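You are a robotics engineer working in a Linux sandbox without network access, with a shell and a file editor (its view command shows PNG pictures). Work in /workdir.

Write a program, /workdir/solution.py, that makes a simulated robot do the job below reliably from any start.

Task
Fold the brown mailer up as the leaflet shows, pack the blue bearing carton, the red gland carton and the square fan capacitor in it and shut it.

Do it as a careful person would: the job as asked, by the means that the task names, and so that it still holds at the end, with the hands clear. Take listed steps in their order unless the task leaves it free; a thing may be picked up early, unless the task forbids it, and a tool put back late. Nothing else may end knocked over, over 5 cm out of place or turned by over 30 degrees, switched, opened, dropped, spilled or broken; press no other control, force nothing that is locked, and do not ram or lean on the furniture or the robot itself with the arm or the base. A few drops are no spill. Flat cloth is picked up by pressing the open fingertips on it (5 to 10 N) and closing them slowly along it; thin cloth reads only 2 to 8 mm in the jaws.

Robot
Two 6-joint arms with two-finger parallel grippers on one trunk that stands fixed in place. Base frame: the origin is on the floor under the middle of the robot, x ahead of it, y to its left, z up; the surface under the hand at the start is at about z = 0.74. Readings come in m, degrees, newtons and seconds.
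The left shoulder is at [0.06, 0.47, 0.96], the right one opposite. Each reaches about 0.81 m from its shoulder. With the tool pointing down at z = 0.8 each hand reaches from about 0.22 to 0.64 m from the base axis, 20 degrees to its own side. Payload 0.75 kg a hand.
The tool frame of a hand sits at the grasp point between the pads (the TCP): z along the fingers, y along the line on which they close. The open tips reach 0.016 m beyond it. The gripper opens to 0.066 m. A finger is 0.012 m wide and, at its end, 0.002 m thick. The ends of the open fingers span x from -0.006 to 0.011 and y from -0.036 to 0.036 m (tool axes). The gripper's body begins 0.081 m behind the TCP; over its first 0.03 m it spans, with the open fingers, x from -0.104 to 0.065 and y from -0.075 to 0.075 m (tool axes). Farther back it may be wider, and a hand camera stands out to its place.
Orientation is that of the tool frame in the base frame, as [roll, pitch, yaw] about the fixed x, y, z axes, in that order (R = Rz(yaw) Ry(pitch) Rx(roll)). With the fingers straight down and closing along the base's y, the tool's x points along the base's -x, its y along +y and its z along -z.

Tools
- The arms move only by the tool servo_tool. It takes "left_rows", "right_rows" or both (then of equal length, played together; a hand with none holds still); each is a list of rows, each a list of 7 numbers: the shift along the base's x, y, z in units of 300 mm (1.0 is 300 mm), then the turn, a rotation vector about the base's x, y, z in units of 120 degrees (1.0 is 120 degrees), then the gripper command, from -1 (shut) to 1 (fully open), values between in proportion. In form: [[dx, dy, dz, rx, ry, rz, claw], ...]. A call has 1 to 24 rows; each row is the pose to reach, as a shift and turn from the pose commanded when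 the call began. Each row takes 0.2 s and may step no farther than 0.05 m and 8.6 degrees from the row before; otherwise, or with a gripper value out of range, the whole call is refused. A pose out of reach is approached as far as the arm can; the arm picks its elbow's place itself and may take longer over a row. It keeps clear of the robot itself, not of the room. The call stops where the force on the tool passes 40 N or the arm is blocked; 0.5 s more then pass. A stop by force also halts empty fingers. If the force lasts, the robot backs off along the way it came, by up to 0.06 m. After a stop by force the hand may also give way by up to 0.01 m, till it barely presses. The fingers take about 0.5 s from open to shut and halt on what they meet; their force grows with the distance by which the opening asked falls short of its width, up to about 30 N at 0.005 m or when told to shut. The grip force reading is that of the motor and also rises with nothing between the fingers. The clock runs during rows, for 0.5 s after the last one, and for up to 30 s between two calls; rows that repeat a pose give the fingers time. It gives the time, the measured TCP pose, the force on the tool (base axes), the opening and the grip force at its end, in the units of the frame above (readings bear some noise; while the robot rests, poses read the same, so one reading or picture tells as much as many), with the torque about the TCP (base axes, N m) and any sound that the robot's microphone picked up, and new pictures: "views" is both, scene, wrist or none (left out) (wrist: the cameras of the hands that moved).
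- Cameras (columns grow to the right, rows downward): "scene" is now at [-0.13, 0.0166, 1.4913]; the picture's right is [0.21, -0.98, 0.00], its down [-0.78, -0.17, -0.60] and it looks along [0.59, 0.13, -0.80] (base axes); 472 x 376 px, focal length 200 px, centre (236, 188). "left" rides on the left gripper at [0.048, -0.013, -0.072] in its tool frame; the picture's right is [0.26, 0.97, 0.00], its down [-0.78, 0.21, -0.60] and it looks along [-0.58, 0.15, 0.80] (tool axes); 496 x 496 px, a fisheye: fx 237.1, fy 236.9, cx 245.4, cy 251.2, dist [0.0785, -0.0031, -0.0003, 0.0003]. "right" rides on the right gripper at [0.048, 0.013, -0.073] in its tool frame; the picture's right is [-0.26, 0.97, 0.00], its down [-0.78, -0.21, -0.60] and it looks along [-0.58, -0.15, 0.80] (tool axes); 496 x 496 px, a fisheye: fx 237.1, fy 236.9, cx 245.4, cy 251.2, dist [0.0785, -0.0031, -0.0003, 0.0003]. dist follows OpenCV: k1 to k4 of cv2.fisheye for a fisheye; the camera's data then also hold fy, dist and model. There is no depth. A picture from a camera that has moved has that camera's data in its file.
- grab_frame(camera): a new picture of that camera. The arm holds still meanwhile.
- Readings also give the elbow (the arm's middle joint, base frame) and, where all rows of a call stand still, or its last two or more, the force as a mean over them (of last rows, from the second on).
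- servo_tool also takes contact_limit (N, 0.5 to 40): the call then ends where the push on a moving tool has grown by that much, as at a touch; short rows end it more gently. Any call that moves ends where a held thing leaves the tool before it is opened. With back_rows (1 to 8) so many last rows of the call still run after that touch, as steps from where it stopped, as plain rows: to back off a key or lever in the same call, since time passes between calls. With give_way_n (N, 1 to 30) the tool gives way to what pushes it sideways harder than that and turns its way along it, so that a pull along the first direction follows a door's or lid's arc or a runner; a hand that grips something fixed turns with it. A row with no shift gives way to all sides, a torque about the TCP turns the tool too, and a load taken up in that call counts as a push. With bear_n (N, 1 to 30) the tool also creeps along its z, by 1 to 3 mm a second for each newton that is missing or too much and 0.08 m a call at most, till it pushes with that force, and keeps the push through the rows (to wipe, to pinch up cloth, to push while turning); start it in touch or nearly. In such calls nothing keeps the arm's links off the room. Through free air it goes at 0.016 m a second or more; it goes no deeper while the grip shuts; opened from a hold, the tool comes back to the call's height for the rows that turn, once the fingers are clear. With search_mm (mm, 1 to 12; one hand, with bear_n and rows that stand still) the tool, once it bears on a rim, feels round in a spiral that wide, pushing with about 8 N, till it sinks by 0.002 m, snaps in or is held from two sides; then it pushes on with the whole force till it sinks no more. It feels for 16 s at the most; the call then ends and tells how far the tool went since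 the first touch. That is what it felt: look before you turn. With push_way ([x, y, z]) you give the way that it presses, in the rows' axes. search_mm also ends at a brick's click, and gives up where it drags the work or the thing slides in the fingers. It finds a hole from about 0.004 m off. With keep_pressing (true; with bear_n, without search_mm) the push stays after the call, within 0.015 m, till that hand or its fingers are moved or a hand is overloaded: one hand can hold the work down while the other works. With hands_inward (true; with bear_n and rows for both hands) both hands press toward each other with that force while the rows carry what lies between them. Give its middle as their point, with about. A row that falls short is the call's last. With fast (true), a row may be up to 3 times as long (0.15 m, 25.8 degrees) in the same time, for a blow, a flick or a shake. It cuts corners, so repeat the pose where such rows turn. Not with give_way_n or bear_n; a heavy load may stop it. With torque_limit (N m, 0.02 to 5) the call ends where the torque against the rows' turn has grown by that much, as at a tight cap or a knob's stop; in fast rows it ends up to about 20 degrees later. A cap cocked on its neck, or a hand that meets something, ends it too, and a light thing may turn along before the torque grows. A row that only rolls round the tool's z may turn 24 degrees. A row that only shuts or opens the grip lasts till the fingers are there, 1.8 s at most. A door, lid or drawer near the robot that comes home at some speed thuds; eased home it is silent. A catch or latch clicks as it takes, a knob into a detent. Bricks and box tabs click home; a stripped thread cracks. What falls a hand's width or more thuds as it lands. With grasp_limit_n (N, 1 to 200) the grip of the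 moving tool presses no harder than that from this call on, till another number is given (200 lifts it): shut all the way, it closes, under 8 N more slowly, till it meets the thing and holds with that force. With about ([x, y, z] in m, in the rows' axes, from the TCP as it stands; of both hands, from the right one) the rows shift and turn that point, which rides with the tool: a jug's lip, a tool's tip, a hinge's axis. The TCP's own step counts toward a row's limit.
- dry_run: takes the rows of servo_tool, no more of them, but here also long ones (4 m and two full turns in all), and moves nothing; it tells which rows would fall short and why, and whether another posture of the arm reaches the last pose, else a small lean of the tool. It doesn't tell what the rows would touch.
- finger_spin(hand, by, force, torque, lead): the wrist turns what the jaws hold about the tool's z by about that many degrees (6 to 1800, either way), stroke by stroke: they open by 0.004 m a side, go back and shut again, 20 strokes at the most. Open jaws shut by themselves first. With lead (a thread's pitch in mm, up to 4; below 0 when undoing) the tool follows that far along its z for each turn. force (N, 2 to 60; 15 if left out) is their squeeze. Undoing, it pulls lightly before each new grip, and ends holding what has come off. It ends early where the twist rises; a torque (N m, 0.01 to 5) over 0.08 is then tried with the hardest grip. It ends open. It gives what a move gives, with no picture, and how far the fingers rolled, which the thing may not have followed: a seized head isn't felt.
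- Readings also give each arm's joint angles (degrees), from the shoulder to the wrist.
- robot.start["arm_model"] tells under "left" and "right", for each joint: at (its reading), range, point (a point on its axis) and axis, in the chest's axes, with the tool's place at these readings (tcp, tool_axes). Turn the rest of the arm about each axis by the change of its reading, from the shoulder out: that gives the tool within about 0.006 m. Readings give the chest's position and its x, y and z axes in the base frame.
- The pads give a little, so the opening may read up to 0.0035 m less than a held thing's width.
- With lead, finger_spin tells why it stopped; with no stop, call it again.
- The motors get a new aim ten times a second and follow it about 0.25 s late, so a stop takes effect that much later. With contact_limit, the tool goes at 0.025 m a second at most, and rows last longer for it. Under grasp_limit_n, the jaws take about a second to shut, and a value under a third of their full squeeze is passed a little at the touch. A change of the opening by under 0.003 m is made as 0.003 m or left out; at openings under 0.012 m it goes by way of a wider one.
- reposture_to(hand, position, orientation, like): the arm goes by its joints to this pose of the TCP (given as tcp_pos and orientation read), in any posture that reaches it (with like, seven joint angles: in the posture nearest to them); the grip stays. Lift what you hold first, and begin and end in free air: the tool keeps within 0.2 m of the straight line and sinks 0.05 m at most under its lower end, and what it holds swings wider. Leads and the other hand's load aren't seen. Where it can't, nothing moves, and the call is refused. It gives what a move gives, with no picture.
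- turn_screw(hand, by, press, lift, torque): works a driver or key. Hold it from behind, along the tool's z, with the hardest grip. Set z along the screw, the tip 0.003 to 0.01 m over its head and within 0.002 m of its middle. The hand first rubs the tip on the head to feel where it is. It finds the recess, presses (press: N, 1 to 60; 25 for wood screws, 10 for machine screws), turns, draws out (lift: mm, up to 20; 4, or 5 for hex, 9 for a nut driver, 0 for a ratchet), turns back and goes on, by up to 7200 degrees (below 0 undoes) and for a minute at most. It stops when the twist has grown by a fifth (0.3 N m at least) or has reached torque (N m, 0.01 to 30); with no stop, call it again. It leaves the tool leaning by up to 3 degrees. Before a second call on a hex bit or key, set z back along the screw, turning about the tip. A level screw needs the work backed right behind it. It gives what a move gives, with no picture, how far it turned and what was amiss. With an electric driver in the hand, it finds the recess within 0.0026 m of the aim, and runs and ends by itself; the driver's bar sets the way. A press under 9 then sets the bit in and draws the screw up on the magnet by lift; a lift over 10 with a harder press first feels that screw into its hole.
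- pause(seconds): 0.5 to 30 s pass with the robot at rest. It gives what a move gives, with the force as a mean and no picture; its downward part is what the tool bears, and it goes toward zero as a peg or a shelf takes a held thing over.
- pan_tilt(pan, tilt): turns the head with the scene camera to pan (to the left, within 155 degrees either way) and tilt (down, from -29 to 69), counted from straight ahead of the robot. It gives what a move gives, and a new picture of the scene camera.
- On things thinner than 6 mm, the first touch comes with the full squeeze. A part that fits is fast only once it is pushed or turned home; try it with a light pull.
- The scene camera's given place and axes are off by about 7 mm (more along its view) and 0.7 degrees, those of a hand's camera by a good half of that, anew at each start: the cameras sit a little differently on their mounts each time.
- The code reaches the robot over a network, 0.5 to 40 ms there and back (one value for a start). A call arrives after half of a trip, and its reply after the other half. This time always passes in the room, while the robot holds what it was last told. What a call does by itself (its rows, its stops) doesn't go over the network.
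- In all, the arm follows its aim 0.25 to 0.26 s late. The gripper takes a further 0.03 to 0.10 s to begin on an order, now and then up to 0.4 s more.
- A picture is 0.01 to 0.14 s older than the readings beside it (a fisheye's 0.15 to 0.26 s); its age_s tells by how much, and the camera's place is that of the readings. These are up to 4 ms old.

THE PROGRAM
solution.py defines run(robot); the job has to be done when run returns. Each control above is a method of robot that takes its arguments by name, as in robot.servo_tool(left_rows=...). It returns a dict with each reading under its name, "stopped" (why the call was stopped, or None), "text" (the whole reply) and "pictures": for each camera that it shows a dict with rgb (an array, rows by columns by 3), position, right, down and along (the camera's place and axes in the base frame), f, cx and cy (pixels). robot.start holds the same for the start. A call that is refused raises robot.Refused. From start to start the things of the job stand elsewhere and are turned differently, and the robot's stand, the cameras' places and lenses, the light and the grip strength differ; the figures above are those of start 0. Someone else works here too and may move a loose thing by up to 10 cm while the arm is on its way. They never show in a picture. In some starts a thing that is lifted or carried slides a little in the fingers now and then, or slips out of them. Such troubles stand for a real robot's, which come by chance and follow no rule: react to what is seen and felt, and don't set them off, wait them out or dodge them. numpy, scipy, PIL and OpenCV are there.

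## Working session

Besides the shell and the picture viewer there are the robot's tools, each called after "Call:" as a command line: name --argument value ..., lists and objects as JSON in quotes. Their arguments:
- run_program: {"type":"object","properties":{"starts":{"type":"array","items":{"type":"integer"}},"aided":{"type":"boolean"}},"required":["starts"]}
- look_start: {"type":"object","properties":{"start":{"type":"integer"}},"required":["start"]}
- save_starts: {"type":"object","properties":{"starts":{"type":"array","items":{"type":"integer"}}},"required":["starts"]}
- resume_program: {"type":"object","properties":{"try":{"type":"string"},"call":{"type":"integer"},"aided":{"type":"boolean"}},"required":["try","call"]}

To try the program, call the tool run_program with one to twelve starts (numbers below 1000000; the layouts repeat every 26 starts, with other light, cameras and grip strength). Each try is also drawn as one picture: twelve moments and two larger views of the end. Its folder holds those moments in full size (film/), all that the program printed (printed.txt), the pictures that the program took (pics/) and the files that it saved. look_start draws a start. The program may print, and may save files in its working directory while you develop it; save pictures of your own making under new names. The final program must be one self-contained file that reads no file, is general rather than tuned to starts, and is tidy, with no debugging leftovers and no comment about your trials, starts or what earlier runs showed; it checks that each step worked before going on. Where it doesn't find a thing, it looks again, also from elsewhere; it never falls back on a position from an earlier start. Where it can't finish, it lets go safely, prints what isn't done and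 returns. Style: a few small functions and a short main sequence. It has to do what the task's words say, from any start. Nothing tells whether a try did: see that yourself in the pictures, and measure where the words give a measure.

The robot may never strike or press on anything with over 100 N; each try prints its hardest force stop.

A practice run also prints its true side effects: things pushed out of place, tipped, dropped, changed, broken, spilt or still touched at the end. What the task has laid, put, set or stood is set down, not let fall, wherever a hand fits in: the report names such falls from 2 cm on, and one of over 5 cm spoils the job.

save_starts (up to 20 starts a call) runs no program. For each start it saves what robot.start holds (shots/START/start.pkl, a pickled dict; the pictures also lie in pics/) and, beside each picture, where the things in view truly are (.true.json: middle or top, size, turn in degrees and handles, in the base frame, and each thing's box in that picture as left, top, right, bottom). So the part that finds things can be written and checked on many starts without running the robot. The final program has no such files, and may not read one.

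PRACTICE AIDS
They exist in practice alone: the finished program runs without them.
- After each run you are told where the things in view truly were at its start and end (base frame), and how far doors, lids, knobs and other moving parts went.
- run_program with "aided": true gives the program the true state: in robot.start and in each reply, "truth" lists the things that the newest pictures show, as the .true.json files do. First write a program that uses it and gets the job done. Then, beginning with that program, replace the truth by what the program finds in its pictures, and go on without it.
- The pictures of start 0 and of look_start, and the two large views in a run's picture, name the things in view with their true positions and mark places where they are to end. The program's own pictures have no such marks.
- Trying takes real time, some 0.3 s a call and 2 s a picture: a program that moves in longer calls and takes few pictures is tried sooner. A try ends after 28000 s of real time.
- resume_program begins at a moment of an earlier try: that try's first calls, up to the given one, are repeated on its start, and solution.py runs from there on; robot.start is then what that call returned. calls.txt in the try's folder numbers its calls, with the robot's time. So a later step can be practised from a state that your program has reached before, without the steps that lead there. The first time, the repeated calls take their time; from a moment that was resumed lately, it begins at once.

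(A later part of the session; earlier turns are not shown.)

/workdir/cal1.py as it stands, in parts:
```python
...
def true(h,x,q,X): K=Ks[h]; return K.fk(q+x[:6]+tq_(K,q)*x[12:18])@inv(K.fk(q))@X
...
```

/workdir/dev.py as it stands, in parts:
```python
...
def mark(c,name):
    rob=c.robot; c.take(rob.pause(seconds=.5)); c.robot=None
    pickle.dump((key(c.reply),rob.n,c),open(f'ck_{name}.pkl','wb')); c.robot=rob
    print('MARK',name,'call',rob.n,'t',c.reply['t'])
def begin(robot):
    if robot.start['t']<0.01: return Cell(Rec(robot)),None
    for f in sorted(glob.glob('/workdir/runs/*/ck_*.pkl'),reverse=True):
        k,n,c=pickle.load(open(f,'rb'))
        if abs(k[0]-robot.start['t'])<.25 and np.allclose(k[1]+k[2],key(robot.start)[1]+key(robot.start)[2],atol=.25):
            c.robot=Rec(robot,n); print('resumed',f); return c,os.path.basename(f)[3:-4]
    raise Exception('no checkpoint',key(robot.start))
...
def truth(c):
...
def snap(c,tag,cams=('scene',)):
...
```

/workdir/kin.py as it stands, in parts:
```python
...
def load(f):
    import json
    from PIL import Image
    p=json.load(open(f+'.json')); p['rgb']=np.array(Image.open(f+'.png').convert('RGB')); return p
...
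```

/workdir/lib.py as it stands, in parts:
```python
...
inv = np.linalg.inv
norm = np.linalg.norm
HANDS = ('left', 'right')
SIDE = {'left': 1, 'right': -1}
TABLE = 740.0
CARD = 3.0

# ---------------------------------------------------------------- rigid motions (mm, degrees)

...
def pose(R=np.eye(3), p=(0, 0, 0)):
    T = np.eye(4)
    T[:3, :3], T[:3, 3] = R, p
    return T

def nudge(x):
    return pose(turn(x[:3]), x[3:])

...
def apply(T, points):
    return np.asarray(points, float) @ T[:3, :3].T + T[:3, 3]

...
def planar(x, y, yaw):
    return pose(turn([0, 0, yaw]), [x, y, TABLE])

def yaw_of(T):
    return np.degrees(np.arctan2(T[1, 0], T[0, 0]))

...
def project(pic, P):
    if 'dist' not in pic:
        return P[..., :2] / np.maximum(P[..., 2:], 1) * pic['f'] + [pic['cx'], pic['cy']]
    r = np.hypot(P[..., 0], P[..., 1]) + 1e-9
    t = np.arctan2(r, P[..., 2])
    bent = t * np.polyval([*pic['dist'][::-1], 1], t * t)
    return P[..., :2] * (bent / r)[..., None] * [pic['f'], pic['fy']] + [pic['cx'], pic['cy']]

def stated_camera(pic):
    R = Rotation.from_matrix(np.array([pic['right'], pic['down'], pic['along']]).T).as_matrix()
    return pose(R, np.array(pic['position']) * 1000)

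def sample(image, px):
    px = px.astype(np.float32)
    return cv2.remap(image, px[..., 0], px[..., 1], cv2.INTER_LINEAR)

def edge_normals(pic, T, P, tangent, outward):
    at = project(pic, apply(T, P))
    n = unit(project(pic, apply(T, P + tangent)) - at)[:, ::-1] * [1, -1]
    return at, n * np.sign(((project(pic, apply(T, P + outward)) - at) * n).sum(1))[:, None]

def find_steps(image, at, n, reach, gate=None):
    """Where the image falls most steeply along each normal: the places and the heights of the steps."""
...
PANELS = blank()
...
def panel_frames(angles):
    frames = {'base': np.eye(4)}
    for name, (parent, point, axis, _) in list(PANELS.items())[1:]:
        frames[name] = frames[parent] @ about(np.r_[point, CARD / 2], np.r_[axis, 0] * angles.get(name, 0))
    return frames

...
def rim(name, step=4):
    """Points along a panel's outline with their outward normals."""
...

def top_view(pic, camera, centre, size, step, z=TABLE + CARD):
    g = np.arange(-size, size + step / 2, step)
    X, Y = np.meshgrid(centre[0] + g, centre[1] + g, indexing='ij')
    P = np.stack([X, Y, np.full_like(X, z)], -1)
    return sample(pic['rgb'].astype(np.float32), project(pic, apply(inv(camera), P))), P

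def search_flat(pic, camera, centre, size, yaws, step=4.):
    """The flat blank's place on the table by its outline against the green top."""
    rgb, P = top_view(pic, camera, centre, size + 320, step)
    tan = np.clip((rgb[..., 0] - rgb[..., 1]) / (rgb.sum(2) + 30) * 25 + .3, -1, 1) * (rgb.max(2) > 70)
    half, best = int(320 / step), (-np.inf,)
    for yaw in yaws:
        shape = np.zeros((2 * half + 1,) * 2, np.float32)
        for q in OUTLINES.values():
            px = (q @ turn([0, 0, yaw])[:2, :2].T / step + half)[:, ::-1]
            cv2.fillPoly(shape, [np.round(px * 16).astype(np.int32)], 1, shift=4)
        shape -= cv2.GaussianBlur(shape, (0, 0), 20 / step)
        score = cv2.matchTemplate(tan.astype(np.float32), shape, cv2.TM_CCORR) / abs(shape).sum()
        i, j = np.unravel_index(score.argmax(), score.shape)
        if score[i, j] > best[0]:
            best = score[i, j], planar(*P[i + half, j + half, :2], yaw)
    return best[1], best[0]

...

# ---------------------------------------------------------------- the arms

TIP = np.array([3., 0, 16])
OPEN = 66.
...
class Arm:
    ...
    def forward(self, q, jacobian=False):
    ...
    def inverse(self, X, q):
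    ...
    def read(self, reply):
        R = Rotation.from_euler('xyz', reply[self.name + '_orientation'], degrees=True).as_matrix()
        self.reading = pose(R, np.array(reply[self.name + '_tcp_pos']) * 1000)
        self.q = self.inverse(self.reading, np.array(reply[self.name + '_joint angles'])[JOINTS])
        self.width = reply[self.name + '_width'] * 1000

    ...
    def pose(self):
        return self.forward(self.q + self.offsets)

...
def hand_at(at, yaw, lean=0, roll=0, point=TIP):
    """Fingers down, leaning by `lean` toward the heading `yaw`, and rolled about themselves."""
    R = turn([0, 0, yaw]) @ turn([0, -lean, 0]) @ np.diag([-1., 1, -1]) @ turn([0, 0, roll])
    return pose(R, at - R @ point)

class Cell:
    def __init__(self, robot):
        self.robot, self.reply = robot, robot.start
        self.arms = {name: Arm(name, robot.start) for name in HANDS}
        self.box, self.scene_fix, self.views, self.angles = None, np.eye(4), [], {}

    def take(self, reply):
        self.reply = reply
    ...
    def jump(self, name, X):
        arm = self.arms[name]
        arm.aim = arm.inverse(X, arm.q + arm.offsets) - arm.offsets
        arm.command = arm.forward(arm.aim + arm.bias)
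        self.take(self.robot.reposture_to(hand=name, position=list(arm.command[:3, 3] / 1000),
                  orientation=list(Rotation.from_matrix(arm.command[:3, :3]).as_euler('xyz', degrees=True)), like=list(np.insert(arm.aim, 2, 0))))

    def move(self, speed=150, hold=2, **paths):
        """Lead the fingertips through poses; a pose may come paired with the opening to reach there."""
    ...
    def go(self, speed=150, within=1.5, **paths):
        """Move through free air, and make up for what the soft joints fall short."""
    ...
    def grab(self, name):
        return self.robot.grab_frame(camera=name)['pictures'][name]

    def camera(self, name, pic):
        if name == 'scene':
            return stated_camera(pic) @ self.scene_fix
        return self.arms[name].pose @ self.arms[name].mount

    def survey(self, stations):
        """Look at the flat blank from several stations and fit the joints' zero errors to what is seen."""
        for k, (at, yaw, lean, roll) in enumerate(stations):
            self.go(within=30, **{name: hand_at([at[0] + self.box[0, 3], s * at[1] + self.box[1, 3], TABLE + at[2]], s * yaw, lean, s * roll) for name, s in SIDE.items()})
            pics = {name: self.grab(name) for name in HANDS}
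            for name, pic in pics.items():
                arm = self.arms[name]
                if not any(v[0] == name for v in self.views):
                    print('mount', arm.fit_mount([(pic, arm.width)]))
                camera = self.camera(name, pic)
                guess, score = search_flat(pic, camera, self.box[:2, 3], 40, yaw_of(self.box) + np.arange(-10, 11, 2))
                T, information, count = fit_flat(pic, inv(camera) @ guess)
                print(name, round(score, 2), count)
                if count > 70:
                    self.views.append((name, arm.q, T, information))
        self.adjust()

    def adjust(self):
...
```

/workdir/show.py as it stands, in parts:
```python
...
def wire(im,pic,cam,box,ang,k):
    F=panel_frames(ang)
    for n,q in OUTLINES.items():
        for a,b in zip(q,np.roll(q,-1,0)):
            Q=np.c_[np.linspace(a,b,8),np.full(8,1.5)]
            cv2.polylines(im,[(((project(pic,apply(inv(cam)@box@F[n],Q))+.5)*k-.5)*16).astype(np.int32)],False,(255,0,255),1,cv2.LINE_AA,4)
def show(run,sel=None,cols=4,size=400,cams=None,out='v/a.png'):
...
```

Call:
resume_program --try "010_start12" --call 58 --aided true

```text
start 12: the program ran to its end; ended at 124 s after 25 calls; force stops 0; side effects: spares box is still touched; picture: runs/011_start12/film.png
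truly, at the start (base frame, m): brown mailer middle [0.346, -0.017, 0.741], turned -84.0 degrees; blue bearing carton middle [0.673, 0.179, 0.748], turned -92.0 degrees; brown mailer inside top [0.35, -0.017, 0.743], turned -84.0 degrees; red gland carton middle [0.477, 0.211, 0.749], turned 100.0 degrees; square fan capacitor middle [0.595, -0.32, 0.748], turned 16.0 degrees; brown mailer right outer wall middle [0.358, -0.146, 0.741], turned to -0.0 degrees (shut 90.0, open 0.0); brown mailer right front ear middle [0.271, -0.145, 0.741], turned to -0.0 degrees (shut 90.0, open 0.0); brown mailer right wall top middle [0.362, -0.181, 0.741], turned to 0.0 degrees (shut 90.0, open 0.0); brown mailer right inner wall middle [0.365, -0.215, 0.741], turned to 0.0 degrees (shut 90.0, open 0.0); brown mailer right back ear middle [0.443, -0.128, 0.741], turned to 0.0 degrees (shut 90.0, open 0.0); brown mailer front wall middle [0.258, -0.026, 0.741], turned to -0.0 degrees (shut 90.0, open 0.0); brown mailer back wall middle [0.433, -0.009, 0.741], turned to -0.0 degrees (shut 90.0, open 0.0); brown mailer left outer wall middle [0.333, 0.112, 0.741], turned to -0.0 degrees (shut 90.0, open 0.0); brown mailer left wall top middle [0.33, 0.147, 0.741], turned to 0.0 degrees (shut 90.0, open 0.0); brown mailer left inner wall middle [0.326, 0.181, 0.741], turned to 0.0 degrees (shut 90.0, open 0.0); brown mailer right lid wing middle [0.53, -0.11, 0.741], turned to 0.0 degrees (shut 90.0, open 0.0)
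truly, at the end (base frame, m): brown mailer middle [0.351, -0.025, 0.741], turned -85.0 degrees; blue bearing carton middle [0.673, 0.179, 0.748], turned -92.0 degrees; brown mailer inside top [0.355, -0.025, 0.743], turned -85.0 degrees; red gland carton middle [0.477, 0.211, 0.749], turned 100.0 degrees; square fan capacitor middle [0.595, -0.32, 0.748], turned 16.0 degrees; brown mailer left outer wall middle [0.339, 0.104, 0.741], turned to 0.0 degrees (shut 90.0, open 0.0); brown mailer left wall top middle [0.336, 0.139, 0.742], turned to 5.6 degrees (shut 90.0, open 0.0); brown mailer left inner wall middle [0.333, 0.168, 0.759], turned to 26.7 degrees (shut 90.0, open 0.0); brown mailer back wall middle [0.439, -0.017, 0.741], turned to 0.0 degrees (shut 90.0, open 0.0); brown mailer front wall middle [0.264, -0.033, 0.742], turned to 0.2 degrees (shut 90.0, open 0.0); brown mailer left front ear middle [0.254, 0.086, 0.742], turned to -0.0 degrees (shut 90.0, open 0.0); brown mailer left back ear middle [0.426, 0.102, 0.742], turned to 0.0 degrees (shut 90.0, open 0.0); brown mailer right outer wall middle [0.363, -0.154, 0.742], turned to 0.1 degrees (shut 90.0, open 0.0); brown mailer right back ear middle [0.449, -0.136, 0.742], turned to 0.0 degrees (shut 90.0, open 0.0); brown mailer right front ear middle [0.276, -0.152, 0.742], turned to 0.0 degrees (shut 90.0, open 0.0); brown mailer right wall top middle [0.366, -0.189, 0.742], turned to -0.1 degrees (shut 90.0, open 0.0)
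truly, parts that move: brown mailer right outer wall turns from 90 (shut) to 0 (open) degrees: -0 at the start, -0 to 0.2 on the way, 0.1 at the end; brown mailer right front ear turns from 90 (shut) to 0 (open) degrees: -0 at the start, -0 to -0 on the way, 0 at the end; brown mailer right wall top turns from 90 (shut) to 0 (open) degrees: 0 at the start, -0.1 to 0 on the way, -0.1 at the end; brown mailer right inner wall turns from 90 (shut) to 0 (open) degrees: 0 at the start, 0 to 0 on the way, 0 at the end; brown mailer right back ear turns from 90 (shut) to 0 (open) degrees: 0 at the start, 0 to 0 on the way, 0 at the end; brown mailer front wall turns from 90 (shut) to 0 (open) degrees: -0 at the start, -0 to 0.2 on the way, 0.2 at the end; brown mailer back wall turns from 90 (shut) to 0 (open) degrees: -0 at the start, -0 to -0 on the way, 0 at the end; brown mailer left outer wall turns from 90 (shut) to 0 (open) degrees: -0 at the start, -0.1 to 6.4 on the way, 0 at the end
resumed /workdir/runs/010_start12/ck_l2.pkl
held L [ -0.7 109.4  42.3] 65.8 R [  6.1 -16.2   3. ] 0.0 box=([0.349, -0.024, 0.741], 5.0, 0) Linner=154.7 Ltop=11.0
free L [ -2.3 197.8  71.5] 66.1 R [  6.1 -16.2   3.1] 0.0 box=([0.349, -0.024, 0.741], 5.0, 0) Linner=80.5 Ltop=1.4
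held L [  0.1 103.1  35.6] 65.8 R [  6.1 -16.2   3. ] 0.0 box=([0.349, -0.024, 0.741], 5.0, 0) Linner=154.2 Ltop=25.8
free L [ -1.9 197.3  70.8] 66.1 R [  6.1 -16.1   3.1] 0.0 box=([0.349, -0.024, 0.741], 5.0, 0) Linner=85.3 Ltop=9.6
MARK l3 call 67 t 101.3
in L [  3.9 117.4  57.9] 0.0 R [  6.5 -16.6   2.8] 0.0 box=([0.349, -0.024, 0.741], 5.0, 0) Linner=85.3 Ltop=9.5
held L [ -2.2 187.4  38.2] 0.0 R [  6.3 -16.2   3. ] 0.0 box=([0.349, -0.024, 0.741], 5.0, 0) Linner=47.2 Ltop=4.1
free L [  0.1 131.2  41. ] 0.0 R [  6.8 -17.1   3. ] 0.0 box=([0.35, -0.024, 0.741], 5.0, 0) Linner=67.1 Ltop=5.8
held L [ -1.2 205.9  20.9] 0.0 R [  6.7 -16.9   3.1] 0.0 box=([0.35, -0.024, 0.741], 5.0, 0) Linner=19.1 Ltop=1.9
free L [  0.5 130.3  40.6] 0.0 R [  7.8 -17.7   3.1] 0.0 box=([0.351, -0.025, 0.741], 5.0, 0) Linner=47.1 Ltop=5.7
held L [ -2.4 211.9   4. ] 0.0 R [  7.8 -17.6   3.2] 0.0 box=([0.351, -0.025, 0.741], 5.0, 0) Linner=-1.3 Ltop=2.0
free L [ -0.9 130.7  41.2] 0.0 R [  8.  -17.9   3.1] 0.0 box=([0.351, -0.025, 0.741], 5.0, 0) Ltop=5.6 Linner=26.7
```

```bash
cd /workdir
python3 show.py 011 "[9,10,13,16]" 4 420
```

```text
(no output)
```

View /workdir/v/a.png

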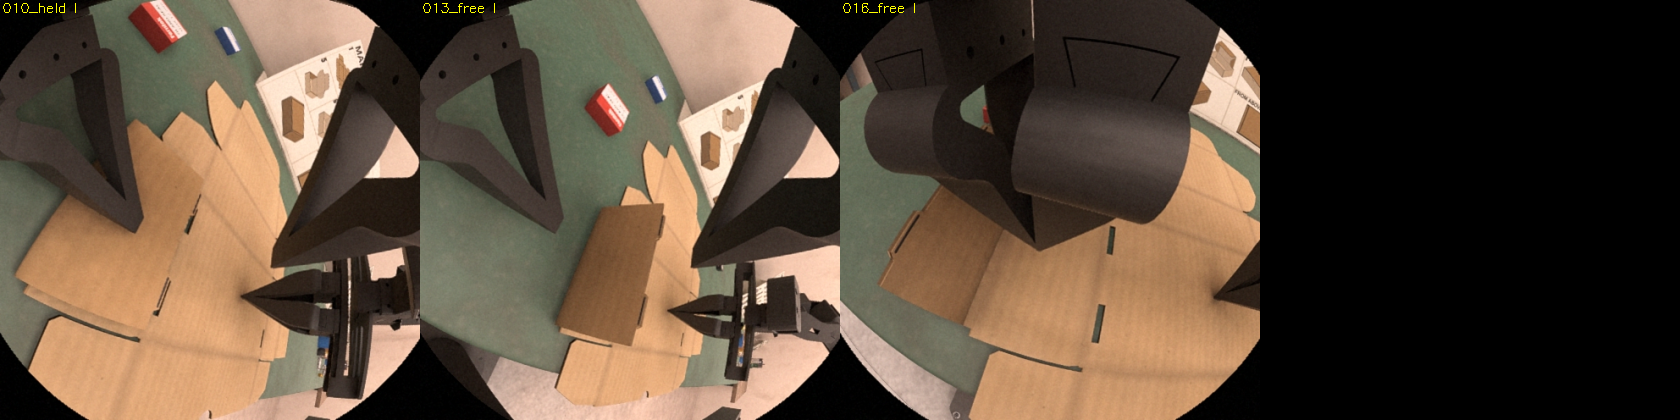

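```bash
cd /workdir && python3 - <<'EOF'
s=open('lib.py').read()
add='''
RIMS = {name: rim(name, 3) for name in PANELS}

def card_shade(rgb):
    """+1 where a picture shows card, -1 where it shows the green top, 0 where it is dark."""
    return (np.clip((rgb[..., 0] - rgb[..., 1]) / (rgb.sum(2) + 30) * 25 + .3, -1, 1) * (rgb.max(2) > 70)).astype(np.float32)

def cover(pic, T, frames):
    """The pixels that the mailer covers, with its base at T in the camera's frame."""
    mask = np.zeros(pic['rgb'].shape[:2], np.float32)
    for name, points in RIMS.items():
        for z in (0, CARD):
            P = apply(T @ frames[name], points[:, :3] * [1, 1, z / CARD])
            P = P[P[:, 2] > .2 * norm(P, axis=1)]
            if len(P) > 2:
                cv2.fillPoly(mask, [np.round(project(pic, P) * 16).astype(np.int32)], 1, shift=4)
    return mask

def outline_matches(pic, T, frames, reach):
    """Points of each panel on the mailer's outline, and where the picture shows that outline."""
    rgb, mask, out = pic['rgb'].astype(np.float32), cover(pic, T, frames), {}
    red = cv2.GaussianBlur(rgb[..., 0] - .5 * rgb[..., 1], (0, 0), .6)
    lit = cv2.erode((cv2.GaussianBlur(rgb.max(2), (0, 0), 1) > 60).astype(np.float32), np.ones((3, 3)))
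    for name, points in RIMS.items():
        U, P, N = T @ frames[name], points[:, :3].copy(), points[:, 3:]
        eye = inv(U)[:3, 3]
        P[(((eye - P) * N).sum(1) > 0) == (eye[2] > 0), 2] = 0
        at, n = edge_normals(pic, U, P, np.cross(N, [0, 0, 1]), N)
        seen, height = find_steps(red, at, n, reach)
        free = sample(mask, at[:, None] + n[:, None] * np.array([2, 3.5, 5])[:, None]).max(1) == 0
        ok = free & (height > 12) & (sample(lit, (seen + n * 3)[None])[0] > .9) & (apply(U, P)[:, 2] > 10)
        out[name] = P[ok], seen[ok], n[ok]
    return out

def fit_mailer(views, box, angles, free, reaches=(12, 6, 3, 2), doubt=10):
    """The mailer's place on the table and the angles of the creases named in `free`, from its outline in the views."""
    def state(x):
        return box @ nudge([0, 0, x[2], x[0], x[1], 0]), {**angles, **{name: angles.get(name, 0) + a for name, a in zip(free, x[3:])}}
    def bases(x):
        return [nudge(np.r_[slip, 0, 0, 0]) @ inv(camera) @ state(x)[0] for (_, camera), slip in zip(views, x[3 + len(free):].reshape(-1, 3))]
    def misfit(x):
        frames = panel_frames(state(x)[1])
        return np.concatenate([((project(pic, apply(T @ frames[name], P)) - seen) * n).sum(1) for (pic, _), T, found in zip(views, bases(x), matches)
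                               for name, (P, seen, n) in found.items() if len(P)] + [np.zeros(0)])
    spread = np.r_[doubt, doubt, doubt / 2, np.full(len(free), 15), np.full(3 * len(views), .04)]
    x = np.zeros(len(spread))
    for reach in reaches:
        matches = [outline_matches(pic, T, panel_frames(state(x)[1]), reach) for (pic, _), T in zip(views, bases(x))]
        scale = max(.5, reach / 4)
        x = least_squares(lambda x: np.r_[np.arctan(misfit(x) / scale) * scale, x / spread * .5], x, x_scale=spread, max_nfev=8).x
    return *state(x), int((abs(misfit(x)) < 1).sum())

def search_angle(views, box, angles, name, choices):
    """The angle of one crease at which the mailer best covers the card that the views show."""
    shades = [card_shade(pic['rgb'].astype(np.float32)) for pic, _ in views]
    scores = [sum((cover(pic, inv(camera) @ box, panel_frames({**angles, name: a})) * shade).sum() for (pic, camera), shade in zip(views, shades)) for a in choices]
    return choices[int(np.argmax(scores))]

# ---------------------------------------------------------------- the arms
'''
s=s.replace('''
# ---------------------------------------------------------------- the arms
''',add)
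s=s.replace('''    def survey(self''','''    def look(self, cameras, free=(), search={}):
        """Take pictures and bring the mailer's place, and the creases named, up to date."""
        views = [(pic, self.camera(name, pic)) for name in cameras for pic in [self.grab(name)]]
        for name, choices in search.items():
            self.angles[name] = search_angle(views, self.box, self.angles, name, choices)
        self.box, self.angles, count = fit_mailer(views, self.box, self.angles, [*free, *search])
        self.seen = views
        return count

    def survey(self''')
open('lib.py','w').write(s)
EOF
cat > t1.py <<'EOF'
import pickle,glob,time
from lib import *
np.set_printoptions(suppress=True,precision=1)
for f in sorted(glob.glob('runs/01[01]*/snap_*.pkl')):
    pics,box,arms,T,ang=pickle.load(open(f,'rb'))
    views=[pics['left']]; t=time.time()
    a={'left inner':search_angle(views,box,{},'left inner',np.arange(0,180,8))}
    b,a2,n=fit_mailer(views,box,a,['left inner','left top'])
    print(f[-16:],a,{k:round(float(v),1) for k,v in a2.items()},T.get('Linner'),T.get('Ltop'),b[:2,3],round(yaw_of(b),1),T.get('box'),n,round(time.time()-t,1))
print(box[:2,3],yaw_of(box))
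EOF
python3 t1.py
```

```text
nap_001_held.pkl {'left inner': np.int64(40)} {'left inner': 40.0, 'left top': 0.0} 79.0 -0.1 [356.8 -26.1] 4.9 ([0.349, -0.024, 0.741], 5.0, 0) 284 0.3
nap_002_free.pkl {'left inner': np.int64(0)} {'left inner': 63.5, 'left top': -23.1} 37.8 1.0 [356.4 -27.2] 5.2 ([0.349, -0.024, 0.741], 5.0, 0) 333 0.3
nap_003_held.pkl {'left inner': np.int64(16)} {'left inner': 16.0, 'left top': -0.0} 68.1 8.0 [356.1 -26. ] 5.0 ([0.349, -0.024, 0.741], 5.0, 0) 226 0.3
nap_004_free.pkl {'left inner': np.int64(0)} {'left inner': 50.4, 'left top': -10.4} 37.8 1.3 [356.  -26.6] 5.1 ([0.349, -0.024, 0.741], 5.0, 0) 311 0.3
nap_005_held.pkl {'left inner': np.int64(16)} {'left inner': 16.0, 'left top': 1.0} 92.2 12.4 [355.8 -25.3] 5.2 ([0.349, -0.024, 0.741], 5.0, 0) 256 0.3
nap_006_free.pkl {'left inner': np.int64(0)} {'left inner': 15.7, 'left top': 6.3} 45.0 1.3 [355.9 -26.8] 5.2 ([0.349, -0.024, 0.741], 5.0, 0) 274 0.3
nap_007_held.pkl {'left inner': np.int64(32)} {'left inner': 32.2, 'left top': 6.9} 135.7 9.4 [355.8 -25.2] 5.1 ([0.349, -0.024, 0.741], 5.0, 0) 233 0.3
nap_008_free.pkl {'left inner': np.int64(0)} {'left inner': 0.0, 'left top': 0.0} 68.6 1.4 [355.9 -26.8] 5.2 ([0.349, -0.024, 0.741], 5.0, 0) 250 0.3
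p_009_free20.pkl {'left inner': np.int64(0)} {'left inner': -0.0, 'left top': -0.0} 68.6 1.4 [359.4 -27.4] 4.9 ([0.349, -0.024, 0.741], 5.0, 0) 247 0.3
nap_010_held.pkl {'left inner': np.int64(8)} {'left inner': 6.1, 'left top': 2.3} 154.7 11.0 [355.9 -24.4] 5.0 ([0.349, -0.024, 0.741], 5.0, 0) 228 0.3
nap_011_free.pkl {'left inner': np.int64(0)} {'left inner': -0.0, 'left top': -0.0} 80.5 1.4 [356.2 -26.3] 5.1 ([0.349, -0.024, 0.741], 5.0, 0) 264 0.3
nap_012_held.pkl {'left inner': np.int64(72)} {'left inner': 62.6, 'left top': 5.5} 154.2 25.8 [355.7 -24.3] 5.1 ([0.349, -0.024, 0.741], 5.0, 0) 238 0.3
nap_013_free.pkl {'left inner': np.int64(0)} {'left inner': -0.0, 'left top': 0.0} 85.3 9.6 [357.2 -26.1] 4.8 ([0.349, -0.024, 0.741], 5.0, 0) 257 0.3
/snap_014_in.pkl {'left inner': np.int64(88)} {'left inner': 92.4, 'left top': 2.4} 85.3 9.5 [355.6 -23.8] 5.0 ([0.349, -0.024, 0.741], 5.0, 0) 116 0.3
nap_015_held.pkl {'left inner': np.int64(32)} {'left inner': 44.6, 'left top': 14.6} 47.2 4.1 [353.6 -19.2] 4.5 ([0.349, -0.024, 0.741], 5.0, 0) 92 0.2
nap_016_free.pkl {'left inner': np.int64(72)} {'left inner': 77.3, 'left top': -2.0} 67.1 5.8 [356.  -23.6] 4.9 ([0.35, -0.024, 0.741], 5.0, 0) 134 0.3
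nap_017_held.pkl {'left inner': np.int64(32)} {'left inner': 37.3, 'left top': 4.4} 19.1 1.9 [353.4 -17.6] 4.1 ([0.35, -0.024, 0.741], 5.0, 0) 89 0.2
nap_018_free.pkl {'left inner': np.int64(64)} {'left inner': 60.5, 'left top': -3.2} 47.1 5.7 [356.4 -23.9] 4.9 ([0.351, -0.025, 0.741], 5.0, 0) 126 0.3
nap_019_held.pkl {'left inner': np.int64(32)} {'left inner': 32.4, 'left top': 0.9} -1.3 2.0 [352.9 -19.6] 4.6 ([0.351, -0.025, 0.741], 5.0, 0) 58 0.2
nap_020_free.pkl {'left inner': np.int64(64)} {'left inner': 57.5, 'left top': -15.2} 26.7 5.6 [356.6 -24. ] 4.9 ([0.351, -0.025, 0.741], 5.0, 0) 128 0.2
[351.1 -17.7] 5.194290553696307
```

```bash
cd /workdir && cat > t1.py <<'EOF'
import pickle,glob,time
from lib import *
from show import wire
from PIL import Image
ims=[]
for f in [sorted(glob.glob('runs/01[01]*/snap_*.pkl'))[i] for i in (1,7,19)]:
    pics,box,arms,T,ang=pickle.load(open(f,'rb'))
    views=[pics['left']]
    b,a2,n=fit_mailer(views,box,{'left inner':T['Linner'],'left top':T['Ltop']},[])
    pic,cam=views[0]; im=pic['rgb'].copy(); wire(im,pic,cam,b,a2,1)
    sh=card_shade(pic['rgb'].astype(np.float32))
    ims.append(np.vstack([im[::-1,::-1],np.repeat(((sh+1)*127).astype(np.uint8)[::-1,::-1,None],3,2)]))
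    print(n,b[:2,3])
Image.fromarray(np.hstack(ims)).save('v/a.png')
EOF
python3 t1.py
```

```text
319 [356.46711526 -27.64005952]
250 [355.90465408 -26.80959923]
145 [357.14642646 -25.20945005]
```

View /workdir/v/a.png

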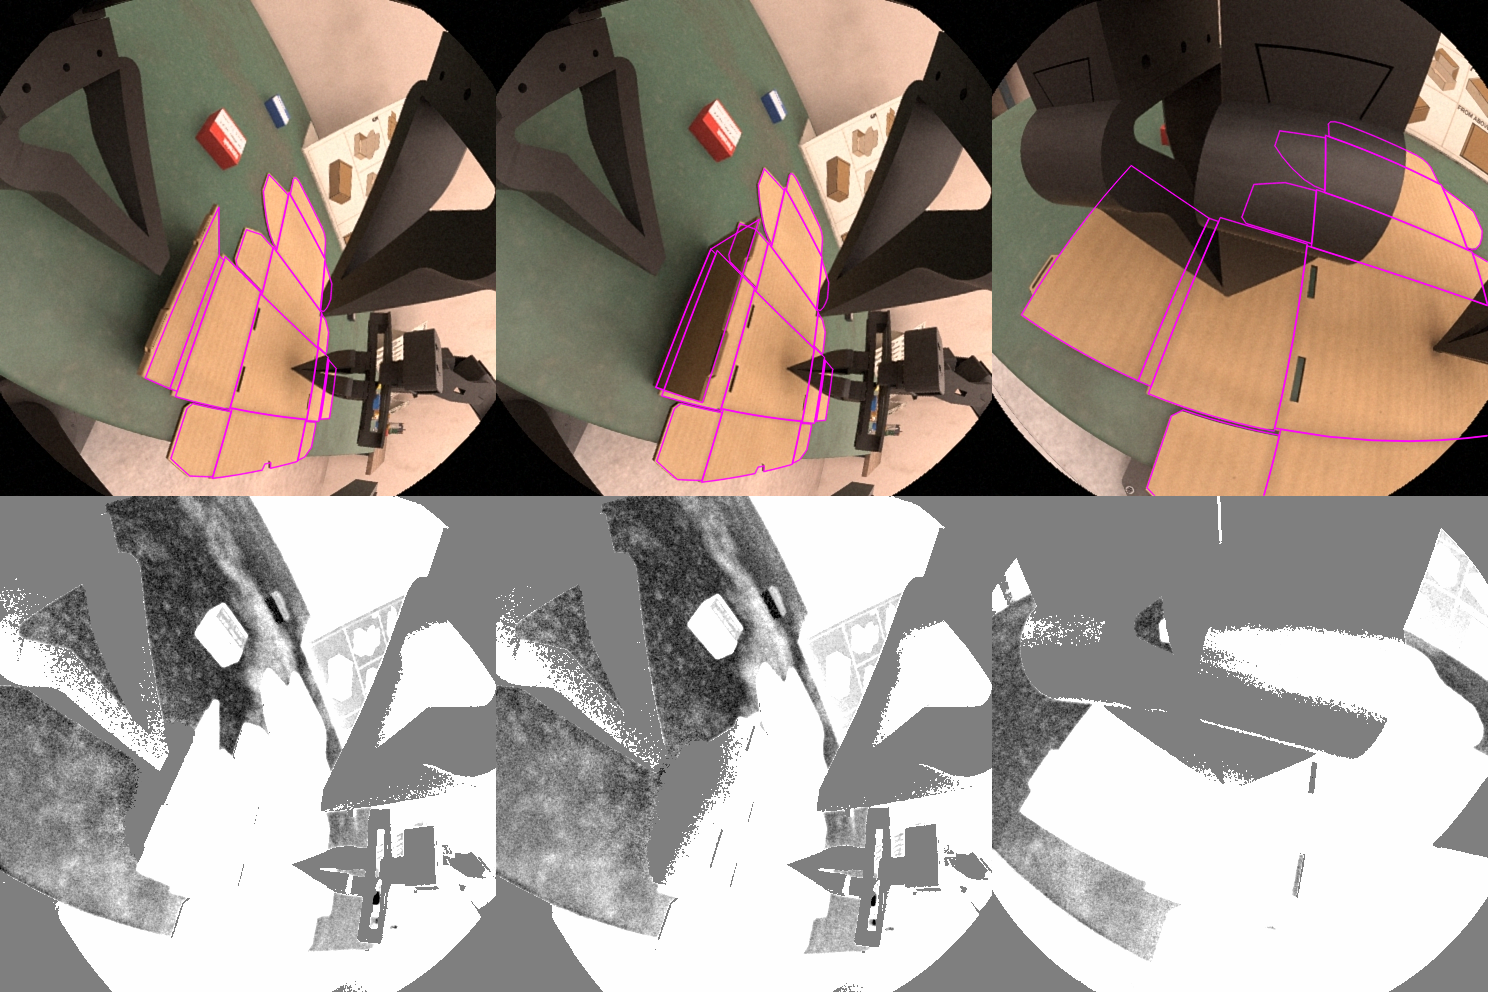

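```bash
cd /workdir && cat > t2.py <<'EOF'
import pickle,json
from lib import *
np.set_printoptions(suppress=True,precision=2,linewidth=200)
def chroma(rgb):
    L=np.log(cv2.GaussianBlur(rgb.astype(np.float32),(0,0),1)+4); return np.dstack([L[...,0]-L[...,1],L[...,1]-L[...,2]])
for s in range(0,26,2):
    st=pickle.load(open(f'shots/{s}/start.pkl','rb'))
    tr=json.load(open(f'shots/{s}/pics/000_scene.true.json')); tr=tr if isinstance(tr,list) else tr['things']
    m=[t for t in tr if t['name']=='brown mailer'][0]
    B=planar(m['centre'][0]*1000,m['centre'][1]*1000,m['yaw']+90)
    line=f'{s:2d}'
    for cam in ('scene','left','right'):
        pic=st['pictures'][cam]; mask=cover(pic,inv(stated_camera(pic))@B,panel_frames({}))
        k=5 if cam=='scene' else 21
        inn=cv2.erode(mask,np.ones((k,k)))>0; ring=(cv2.dilate(mask,np.ones((4*k,4*k)))>0)&~(cv2.dilate(mask,np.ones((k,k)))>0)
        br=pic['rgb'].max(2)>70; ch=chroma(pic['rgb'])
        if (inn&br).sum()<100: line+='   -'; continue
        line+=f" | {np.median(ch[inn&br],0)} {np.median(ch[ring&br],0)} {np.median(pic['rgb'][inn&br][:,0]):.0f}"
    print(line)
EOF
python3 t2.py
```

```text
 0 | [0.14 0.22] [-0.2  0.1] 215 | [0.11 0.21] [-0.21  0.07] 233 | [0.15 0.23] [-0.16  0.09] 215
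 2 | [0.17 0.28] [-0.11  0.14] 189 | [0.18 0.28] [-0.14  0.12] 215 | [0.12 0.24] [-0.15  0.1 ] 223
 4 | [0.18 0.27] [-0.15  0.13] 190 | [0.18 0.27] [-0.14  0.12] 201 | [0.2  0.29] [-0.13  0.14] 187
 6 | [0.13 0.21] [-0.16  0.07] 215 | [0.18 0.23] [-0.12  0.09] 223 | [0.21 0.23] [-0.12  0.1 ] 210
 8 | [0.18 0.26] [-0.08  0.13] 211 | [0.15 0.25] [-0.17  0.11] 220 | [0.17 0.26] [-0.16  0.13] 232
10 | [0.15 0.24] [-0.16  0.11] 223 | [0.16 0.23] [-0.17  0.08] 210 | [0.14 0.24] [-0.19  0.1 ] 192
12 | [0.16 0.27] [-0.15  0.14] 217 | [0.29 0.32] [0.01 0.18] 226 | [0.18 0.26] [-0.13  0.13] 228
14 | [0.17 0.29] [-0.12  0.14] 190 | [0.18 0.3 ] [-0.18  0.15] 187 | [0.15 0.27] [-0.12  0.14] 253
16 | [0.11 0.22] [-0.19  0.1 ] 254 | [0.14 0.24] [-0.19  0.1 ] 214 | [0.13 0.25] [-0.18  0.11] 251
18 | [0.16 0.25] [-0.09  0.12] 189 | [0.16 0.29] [-0.17  0.15] 201 | [0.1  0.21] [-0.23  0.08] 204
20 | [0.23 0.32] [-0.09  0.18] 186 | [0.2  0.31] [-0.12  0.16] 209 | [0.19 0.29] [-0.13  0.15] 210
22 | [0.2  0.27] [-0.15  0.15] 224 | [0.16 0.24] [-0.18  0.11] 208 | [0.14 0.25] [-0.2   0.11] 234
24 | [0.13 0.23] [-0.13  0.11] 209 | [0.13 0.23] [-0.2   0.09] 183 | [0.16 0.26] [-0.16  0.12] 216
```

```bash
cd /workdir && python3 - <<'EOF'
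s=open('lib.py').read()
a=s.index('def card_shade'); b=s.index('def cover')
s=s[:a]+s[b:]
s=s.replace('''def top_view(''','''def card_shade(rgb):
    """+1 where a picture shows card, -1 where it shows the green top or anything pale, 0 where it can't tell."""
    rgb = cv2.GaussianBlur(rgb, (0, 0), .8)
    r, g, b = np.log(rgb + 4).transpose(2, 0, 1)
    card = np.clip((r - b - .2) / .08, 0, 1) * (r - g < .4)
    return card - (1 - card) * np.maximum(np.clip((g - r - .04) / .05, 0, 1), rgb.min(2) > 140)

def top_view(''')
s=s.replace('''    tan = np.clip((rgb[..., 0] - rgb[..., 1]) / (rgb.sum(2) + 30) * 25 + .3, -1, 1) * (rgb.max(2) > 70)
''','''    tan = card_shade(rgb)
''')
s=s.replace('''        return self.robot.grab_frame(camera=name)['pictures'][name]
''','''        pic = self.robot.grab_frame(camera=name)['pictures'][name]
        return {**pic, 'rgb': (pic['rgb'] * self.balance[name]).astype(np.float32)}

    def rebalance(self, name, pic, T):
        """Take the colour cast out of a camera's later pictures, by the colour that the flat blank has in this one."""
        card = (cv2.erode(cover(pic, T, panel_frames({})), np.ones((5, 5))) > 0) & (card_shade(pic['rgb']) > .5)
        self.balance[name] = self.balance[name] * CARD_COLOUR / np.median(pic['rgb'][card], 0)
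''')
s=s.replace("CARD = 3.0\n","CARD = 3.0\nCARD_COLOUR = np.array([210., 178, 138])\n")
s=s.replace("        self.box, self.scene_fix, self.views, self.angles = None, np.eye(4), [], {}\n","        self.box, self.scene_fix, self.views, self.angles = None, np.eye(4), [], {}\n        self.balance = {name: np.ones(3) for name in ('scene', *HANDS)}\n")
s=s.replace('''        for name, choices in search.items():
            self.angles[name]''','''        for name, choices in search.items():
            self.box = fit_mailer(views, self.box, self.angles, [])[0]
            self.angles[name]''')
s=s.replace('''                if count > 70:
''','''                if count > 70:
                    if not any(v[0] == name for v in self.views):
                        self.rebalance(name, pic, T)
''')
open('lib.py','w').write(s)
EOF
cat > t1.py <<'EOF'
import pickle,glob,time
from lib import *
np.set_printoptions(suppress=True,precision=1)
for f in sorted(glob.glob('runs/01[01]*/snap_*.pkl')):
    pics,box,arms,T,ang=pickle.load(open(f,'rb'))
    pic,cam=pics['left']; pic['rgb']=(pic['rgb']*CARD_COLOUR/[226,168,121]).astype(np.float32)
    views=[(pic,cam)]; t=time.time()
    box=fit_mailer(views,box,{},[])[0]
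    a={'left inner':search_angle(views,box,{},'left inner',np.arange(0,180,8))}
    b,a2,n=fit_mailer(views,box,a,['left inner'])
    print(f[-16:],a['left inner'],{k:round(float(v),1) for k,v in a2.items()},T.get('Linner'),T.get('Ltop'),b[:2,3],round(yaw_of(b),1),n)
EOF
python3 t1.py
```

```text
nap_001_held.pkl 80 {'left inner': 77.4} 79.0 -0.1 [356.8 -26.2] 4.9 283
nap_002_free.pkl 32 {'left inner': 39.4} 37.8 1.0 [356.4 -27.2] 5.2 314
nap_003_held.pkl 88 {'left inner': 88.0} 68.1 8.0 [356.4 -26. ] 5.0 225
nap_004_free.pkl 40 {'left inner': 40.8} 37.8 1.3 [356.1 -26.6] 5.1 294
nap_005_held.pkl 104 {'left inner': 101.5} 92.2 12.4 [355.7 -25.3] 5.2 247
nap_006_free.pkl 48 {'left inner': 48.3} 45.0 1.3 [355.9 -26.8] 5.2 301
nap_007_held.pkl 120 {'left inner': 120.6} 135.7 9.4 [355.6 -25.2] 5.1 242
nap_008_free.pkl 72 {'left inner': 71.5} 68.6 1.4 [357.2 -26.9] 4.9 244
p_009_free20.pkl 72 {'left inner': 72.9} 68.6 1.4 [359.7 -27.5] 4.8 244
nap_010_held.pkl 136 {'left inner': 116.2} 154.7 11.0 [355.8 -24.2] 5.0 234
nap_011_free.pkl 80 {'left inner': 80.0} 80.5 1.4 [357.  -26.3] 5.0 255
nap_012_held.pkl 144 {'left inner': 143.4} 154.2 25.8 [355.7 -24.3] 5.1 242
nap_013_free.pkl 88 {'left inner': 95.7} 85.3 9.6 [356.8 -25.4] 4.8 308
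/snap_014_in.pkl 96 {'left inner': 97.0} 85.3 9.5 [355.7 -23.8] 4.9 123
nap_015_held.pkl 48 {'left inner': 52.3} 47.2 4.1 [356.1 -24.7] 5.2 106
nap_016_free.pkl 72 {'left inner': 74.5} 67.1 5.8 [356.4 -24.5] 5.0 129
nap_017_held.pkl 16 {'left inner': 19.9} 19.1 1.9 [357.2 -25.7] 5.2 93
nap_018_free.pkl 48 {'left inner': 54.4} 47.1 5.7 [356.9 -25.1] 5.0 139
nap_019_held.pkl 0 {'left inner': 7.8} -1.3 2.0 [356.8 -24.7] 4.9 86
nap_020_free.pkl 48 {'left inner': 51.2} 26.7 5.6 [357.3 -25.2] 5.0 142
```

```bash
cd /workdir && cat > job.py <<'EOF'
from dev import *
OTHER = {'left': 'right', 'right': 'left'}
UP = np.array([0, 0, 1.])

def finger(s, width=OPEN):
    """The tip of the finger that lies lowest when hand s leans in from its side."""
    return TIP + [0, s * width / 2, 0]

def from_side(c, hand, at, lean, point=TIP, roll=-90):
    s = SIDE[hand]
    return c.box @ hand_at(at, -90 * s, lean, roll * s, point)

def rise(c, height=90, **grips):
    paths = {}
    for hand, grip in grips.items():
        X = c.arms[hand].target
        paths[hand] = [pose(p=[0, 0, height]) @ X] + [(None, grip)] * (grip is not None)
    c.move(**paths)

def hold_down(c, hand, u, v, lean=20):
    c.move(**{hand: (from_side(c, hand, [u, v, 75], lean), 0)})
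    c.go(**{hand: from_side(c, hand, [u, v, 8], lean)})
    c.move(40, **{hand: from_side(c, hand, [u, v, -6], lean)})

def arc(hinge, outward, radius, angle):
    a = np.radians(angle)
    return np.r_[hinge, CARD / 2] + radius * (np.cos(a) * np.r_[outward, 0] + np.sin(a) * UP)

def fold_over(c, hand, name, hinge, outward, length, place):
    at = lambda r, a: place(arc(hinge, outward, r, a))
    c.move(**{hand: (at(length + 60, 35), OPEN)})
    c.go(**{hand: at(length + 12, 8)})
    n = c.look([hand]); print('look', n, c.box[:2, 3], yaw_of(c.box))
    c.go(40, .5, **{hand: at(length + 4, 3)})
    c.go(20, .4, **{hand: at(length + 4, 1.2)})
    print('hover', apply(inv(c.box) @ c.arms[hand].pose, finger(SIDE[hand])))
    c.move(20, 0, **{hand: [at(length, 1.2), at(length - 3, 1.2)] + [at(length - 3, a) for a in (5, 12, 20, 28, 36, 45)]})
    snap(c, 'lift', (hand,))
    c.move(60, **{hand: [at(length + 8, 42), at(length + 12, 8)]})
    n = c.look([hand], search={name: np.arange(0, 50, 5)}); print('look', n, c.box[:2, 3], yaw_of(c.box), c.angles[name], truth(c))
    c.move(60, **{hand: [at(length - 8, 6)] + [at(r * length, a) for r, a in ((.85, 30), (.8, 60), (.75, 90), (.75, 120), (.75, 150), (.75, 174))]})
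    snap(c, 'press', (hand,))
    c.move(**{hand: [at(1.2 * length, 125), at(1.5 * length, 80), at(length + 60, 35)]})
    n = c.look([hand], search={name: np.arange(0, 110, 10)}); print('look', n, c.box[:2, 3], yaw_of(c.box), c.angles[name])
    snap(c, 'free', (hand,))

def crease_side_flap(c, hand, part, u, hinge, edge):
    s = SIDE[hand]
    hold_down(c, OTHER[hand], u, -30 * s)
    fold_over(c, hand, hand + ' ' + part, (u, s * hinge), (0, s), edge - hinge, lambda p: from_side(c, hand, p, 58, finger(s)))
    rise(c, 80, **{OTHER[hand]: None})

def startup(c, robot):
    pic = c.grab('scene')
    c.box, score = search_flat(pic, stated_camera(pic), [330, 30], 220, np.arange(-50, 51, 3))
    c.rebalance('scene', pic, inv(stated_camera(pic)) @ c.box)
    for h, s in SIDE.items():
        c.jump(h, hand_at([c.box[0, 3] + 40, c.box[1, 3] + s * 160, TABLE + 170], -40 * s, -10))
    c.survey([([50,150,160],-30,-15,0),([-10,150,105],-60,0,0),([100,170,100],-100,0,0),([10,140,80],-100,45,0),([70,150,80],-10,-15,0),([40,130,80],-80,10,-60)])
EOF
cat > solution.py <<'EOF'
import sys; sys.path.insert(0,'/workdir')
from job import *
def run(robot):
    c,at=begin(robot)
    if at is None:
        startup(c,robot); mark(c,'cal')
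    crease_side_flap(c,'left','wing',186,87,141)
    crease_side_flap(c,'left','back ear',83,95,147.3)
    mark(c,'leftflaps')
    crease_side_flap(c,'right','wing',186,87,141)
    crease_side_flap(c,'right','back ear',83,95,147.3)
    mark(c,'flaps')
EOF
```

```text
(no output)
```

Call:
run_program --starts '[12]' --aided true

```text
start 12: the program crashed; ended at 27 s after 27 calls; force stops 0; side effects: none; picture: runs/012_start12/film.png
truly, at the start (base frame, m): brown mailer middle [0.346, -0.017, 0.741], turned -84.0 degrees; blue bearing carton middle [0.673, 0.179, 0.748], turned -92.0 degrees; brown mailer inside top [0.35, -0.017, 0.743], turned -84.0 degrees; red gland carton middle [0.477, 0.211, 0.749], turned 100.0 degrees; square fan capacitor middle [0.595, -0.32, 0.748], turned 16.0 degrees; brown mailer right outer wall middle [0.358, -0.146, 0.741], turned to -0.0 degrees (shut 90.0, open 0.0); brown mailer right front ear middle [0.271, -0.145, 0.741], turned to -0.0 degrees (shut 90.0, open 0.0); brown mailer right wall top middle [0.362, -0.181, 0.741], turned to 0.0 degrees (shut 90.0, open 0.0); brown mailer right inner wall middle [0.365, -0.215, 0.741], turned to 0.0 degrees (shut 90.0, open 0.0); brown mailer right back ear middle [0.443, -0.128, 0.741], turned to 0.0 degrees (shut 90.0, open 0.0); brown mailer front wall middle [0.258, -0.026, 0.741], turned to -0.0 degrees (shut 90.0, open 0.0); brown mailer back wall middle [0.433, -0.009, 0.741], turned to -0.0 degrees (shut 90.0, open 0.0); brown mailer left outer wall middle [0.333, 0.112, 0.741], turned to -0.0 degrees (shut 90.0, open 0.0); brown mailer left wall top middle [0.33, 0.147, 0.741], turned to 0.0 degrees (shut 90.0, open 0.0); brown mailer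 left inner wall middle [0.326, 0.181, 0.741], turned to 0.0 degrees (shut 90.0, open 0.0); brown mailer right lid wing middle [0.53, -0.11, 0.741], turned to 0.0 degrees (shut 90.0, open 0.0)
truly, at the end (base frame, m): brown mailer middle [0.346, -0.017, 0.741], turned -84.0 degrees; blue bearing carton middle [0.673, 0.179, 0.748], turned -92.0 degrees; brown mailer inside top [0.35, -0.017, 0.743], turned -84.0 degrees; red gland carton middle [0.477, 0.211, 0.749], turned 100.0 degrees; square fan capacitor middle [0.595, -0.32, 0.748], turned 16.0 degrees; brown mailer left back ear middle [0.42, 0.111, 0.741], turned to 0.0 degrees (shut 90.0, open 0.0); brown mailer left outer wall middle [0.333, 0.112, 0.741], turned to -0.0 degrees (shut 90.0, open 0.0); brown mailer left wall top middle [0.33, 0.147, 0.741], turned to 0.0 degrees (shut 90.0, open 0.0); brown mailer lid middle [0.519, 0.0, 0.741], turned to -0.0 degrees (shut 90.0, open 0.0); brown mailer left inner wall middle [0.326, 0.181, 0.741], turned to 0.0 degrees (shut 90.0, open 0.0); brown mailer tuck flap middle [0.602, 0.008, 0.741], turned to -0.0 degrees (shut 90.0, open 0.0); brown mailer right lid wing middle [0.53, -0.11, 0.741], turned to 0.0 degrees (shut 90.0, open 0.0); brown mailer left lid wing middle [0.509, 0.11, 0.741], turned to 0.0 degrees (shut 90.0, open 0.0); brown mailer back wall middle [0.433, -0.009, 0.741], turned to -0.0 degrees (shut 90.0, open 0.0); brown mailer left front ear middle [0.248, 0.094, 0.741], turned to -0.0 degrees (shut 90.0, open 0.0); brown mailer right back ear middle [0.443, -0.128, 0.741], turned to 0.0 degrees (shut 90.0, open 0.0)
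truly, parts that move: brown mailer right outer wall turns from 90 (shut) to 0 (open) degrees: -0 at the start, -0 to -0 on the way, -0 at the end; brown mailer right front ear turns from 90 (shut) to 0 (open) degrees: -0 at the start, -0 to -0 on the way, -0 at the end; brown mailer right wall top turns from 90 (shut) to 0 (open) degrees: 0 at the start, 0 to 0 on the way, 0 at the end; brown mailer right inner wall turns from 90 (shut) to 0 (open) degrees: 0 at the start, 0 to 0 on the way, 0 at the end; brown mailer right back ear turns from 90 (shut) to 0 (open) degrees: 0 at the start, 0 to 0 on the way, 0 at the end; brown mailer front wall turns from 90 (shut) to 0 (open) degrees: -0 at the start, -0 to -0 on the way, -0 at the end; brown mailer back wall turns from 90 (shut) to 0 (open) degrees: -0 at the start, -0 to -0 on the way, -0 at the end; brown mailer left outer wall turns from 90 (shut) to 0 (open) degrees: -0 at the start, -0 to -0 on the way, -0 at the end
mount [-0.1  0.  -0.2 -3.9  0.6  6.2]
left 0.33 212
mount [-0.2 -0.5 -0.3 -2.8  3.2  6.3]
right 0.56 210
left 0.37 205
right 0.5 225
left 0.53 241
right 0.57 234
left 0.25 199
right 0.38 183
left 0.32 131
right 0.37 142
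left 0.25 150
right 0.37 164
adjust [  0.7  -0.1   0.2  -1.1  -2.6  -2.9  -0.2   0.2  -0.4   0.   -0.3  -2.5 351.1 -18.    5.2] 0.5549328582421855
MARK cal call 22 t 20.6
Traceback (most recent call last):
  File "solution.py", line 7, in run
    crease_side_flap(c,'left','wing',186,87,141)
    ~~~~~~~~~~~~~~~~^^^^^^^^^^^^^^^^^^^^^^^^^^^^
  File "/workdir/job.py", line 49, in crease_side_flap
    hold_down(c, OTHER[hand], u, -30 * s)
    ~~~~~~~~~^^^^^^^^^^^^^^^^^^^^^^^^^^^^
  File "/workdir/job.py", line 23, in hold_down
    c.move(40, **{hand: from_side(c, hand, [u, v, -6], lean)})
    ~~~~~~^^^^^^^^^^^^^^^^^^^^^^^^^^^^^^^^^^^^^^^^^^^^^^^^^^^^
  File "/workdir/lib.py", line 371, in move
    return self.play({name: self.commands(self.arms[name], s, hold) for name, s in steps.items()})
           ~~~~~~~~~^^^^^^^^^^^^^^^^^^^^^^^^^^^^^^^^^^^^^^^^^^^^^^^^^^^^^^^^^^^^^^^^^^^^^^^^^^^^^^
  File "/workdir/lib.py", line 389, in play
    self.take(self.robot.servo_tool(**rows))
              ~~~~~~~~~~~~~~~~~~~~~^^^^^^^^
  File "/workdir/dev.py", line 10, in g
    r=f(**a); s.n+=1
Refused: row 14 steps farther than a row can; nothing moved
```

```bash
cd /workdir && cat > t3.py <<'EOF'
from job import *
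k,n,c=pickle.load(open('runs/012_start12/ck_cal.pkl','rb'))
a=c.arms['right']; print(a.limits.T, a.q)
for u in (83,130,186):
  for lean in (10,20,30,40):
    X=from_side(c,'right',[u,-30,0],lean); q=a.inverse(X,a.inverse(from_side(c,'right',[u,-30,75],lean),a.q)); print(u,lean,q,(a.forward(q)-X)[:3,3])
EOF
python3 t3.py
```

```text
[[-175. -104.    2. -175. -105. -175.]
 [ 175.   70.  178.  175.  126.  175.]] [42.8 26.  98.4  8.8 48.  16.9]
83 10 [45.7 54.7 61.5  9.  57.6 36. ] [-0. -0.  0.]
83 20 [42.7 51.2 70.8 21.6 47.6 24.3] [-0. -0. -0.]
83 30 [39.6 49.6 77.8 38.6 41.4  7.4] [-0. -0. -0.]
83 40 [ 36.6  49.8  82.7  58.4  40.1 -12.6] [-0. -0. -0.]
130 10 [42.7 64.6 41.4  8.6 68.1 34.7] [-0. -0.  0.]
130 20 [39.8 59.3 54.2 19.8 56.5 25. ] [-0. -0.  0.]
130 30 [36.8 56.8 62.7 34.3 49.2 11.4] [-0. -0. -0.]
130 40 [34.  56.4 68.4 51.2 46.3 -5.1] [-0. -0. -0.]
186 10 [39.6 70.   8.4  8.1 84.2 34.1] [  4.8   3.1 122.5]
186 20 [36.8 70.  13.4 17.4 77.  29.2] [ 16.4  12.  107. ]
186 30 [34.  70.  33.8 29.4 63.2 18.1] [2.2 1.5 8.8]
186 40 [31.3 68.1 43.8 43.6 56.8  5. ] [-0. -0.  0.]
```

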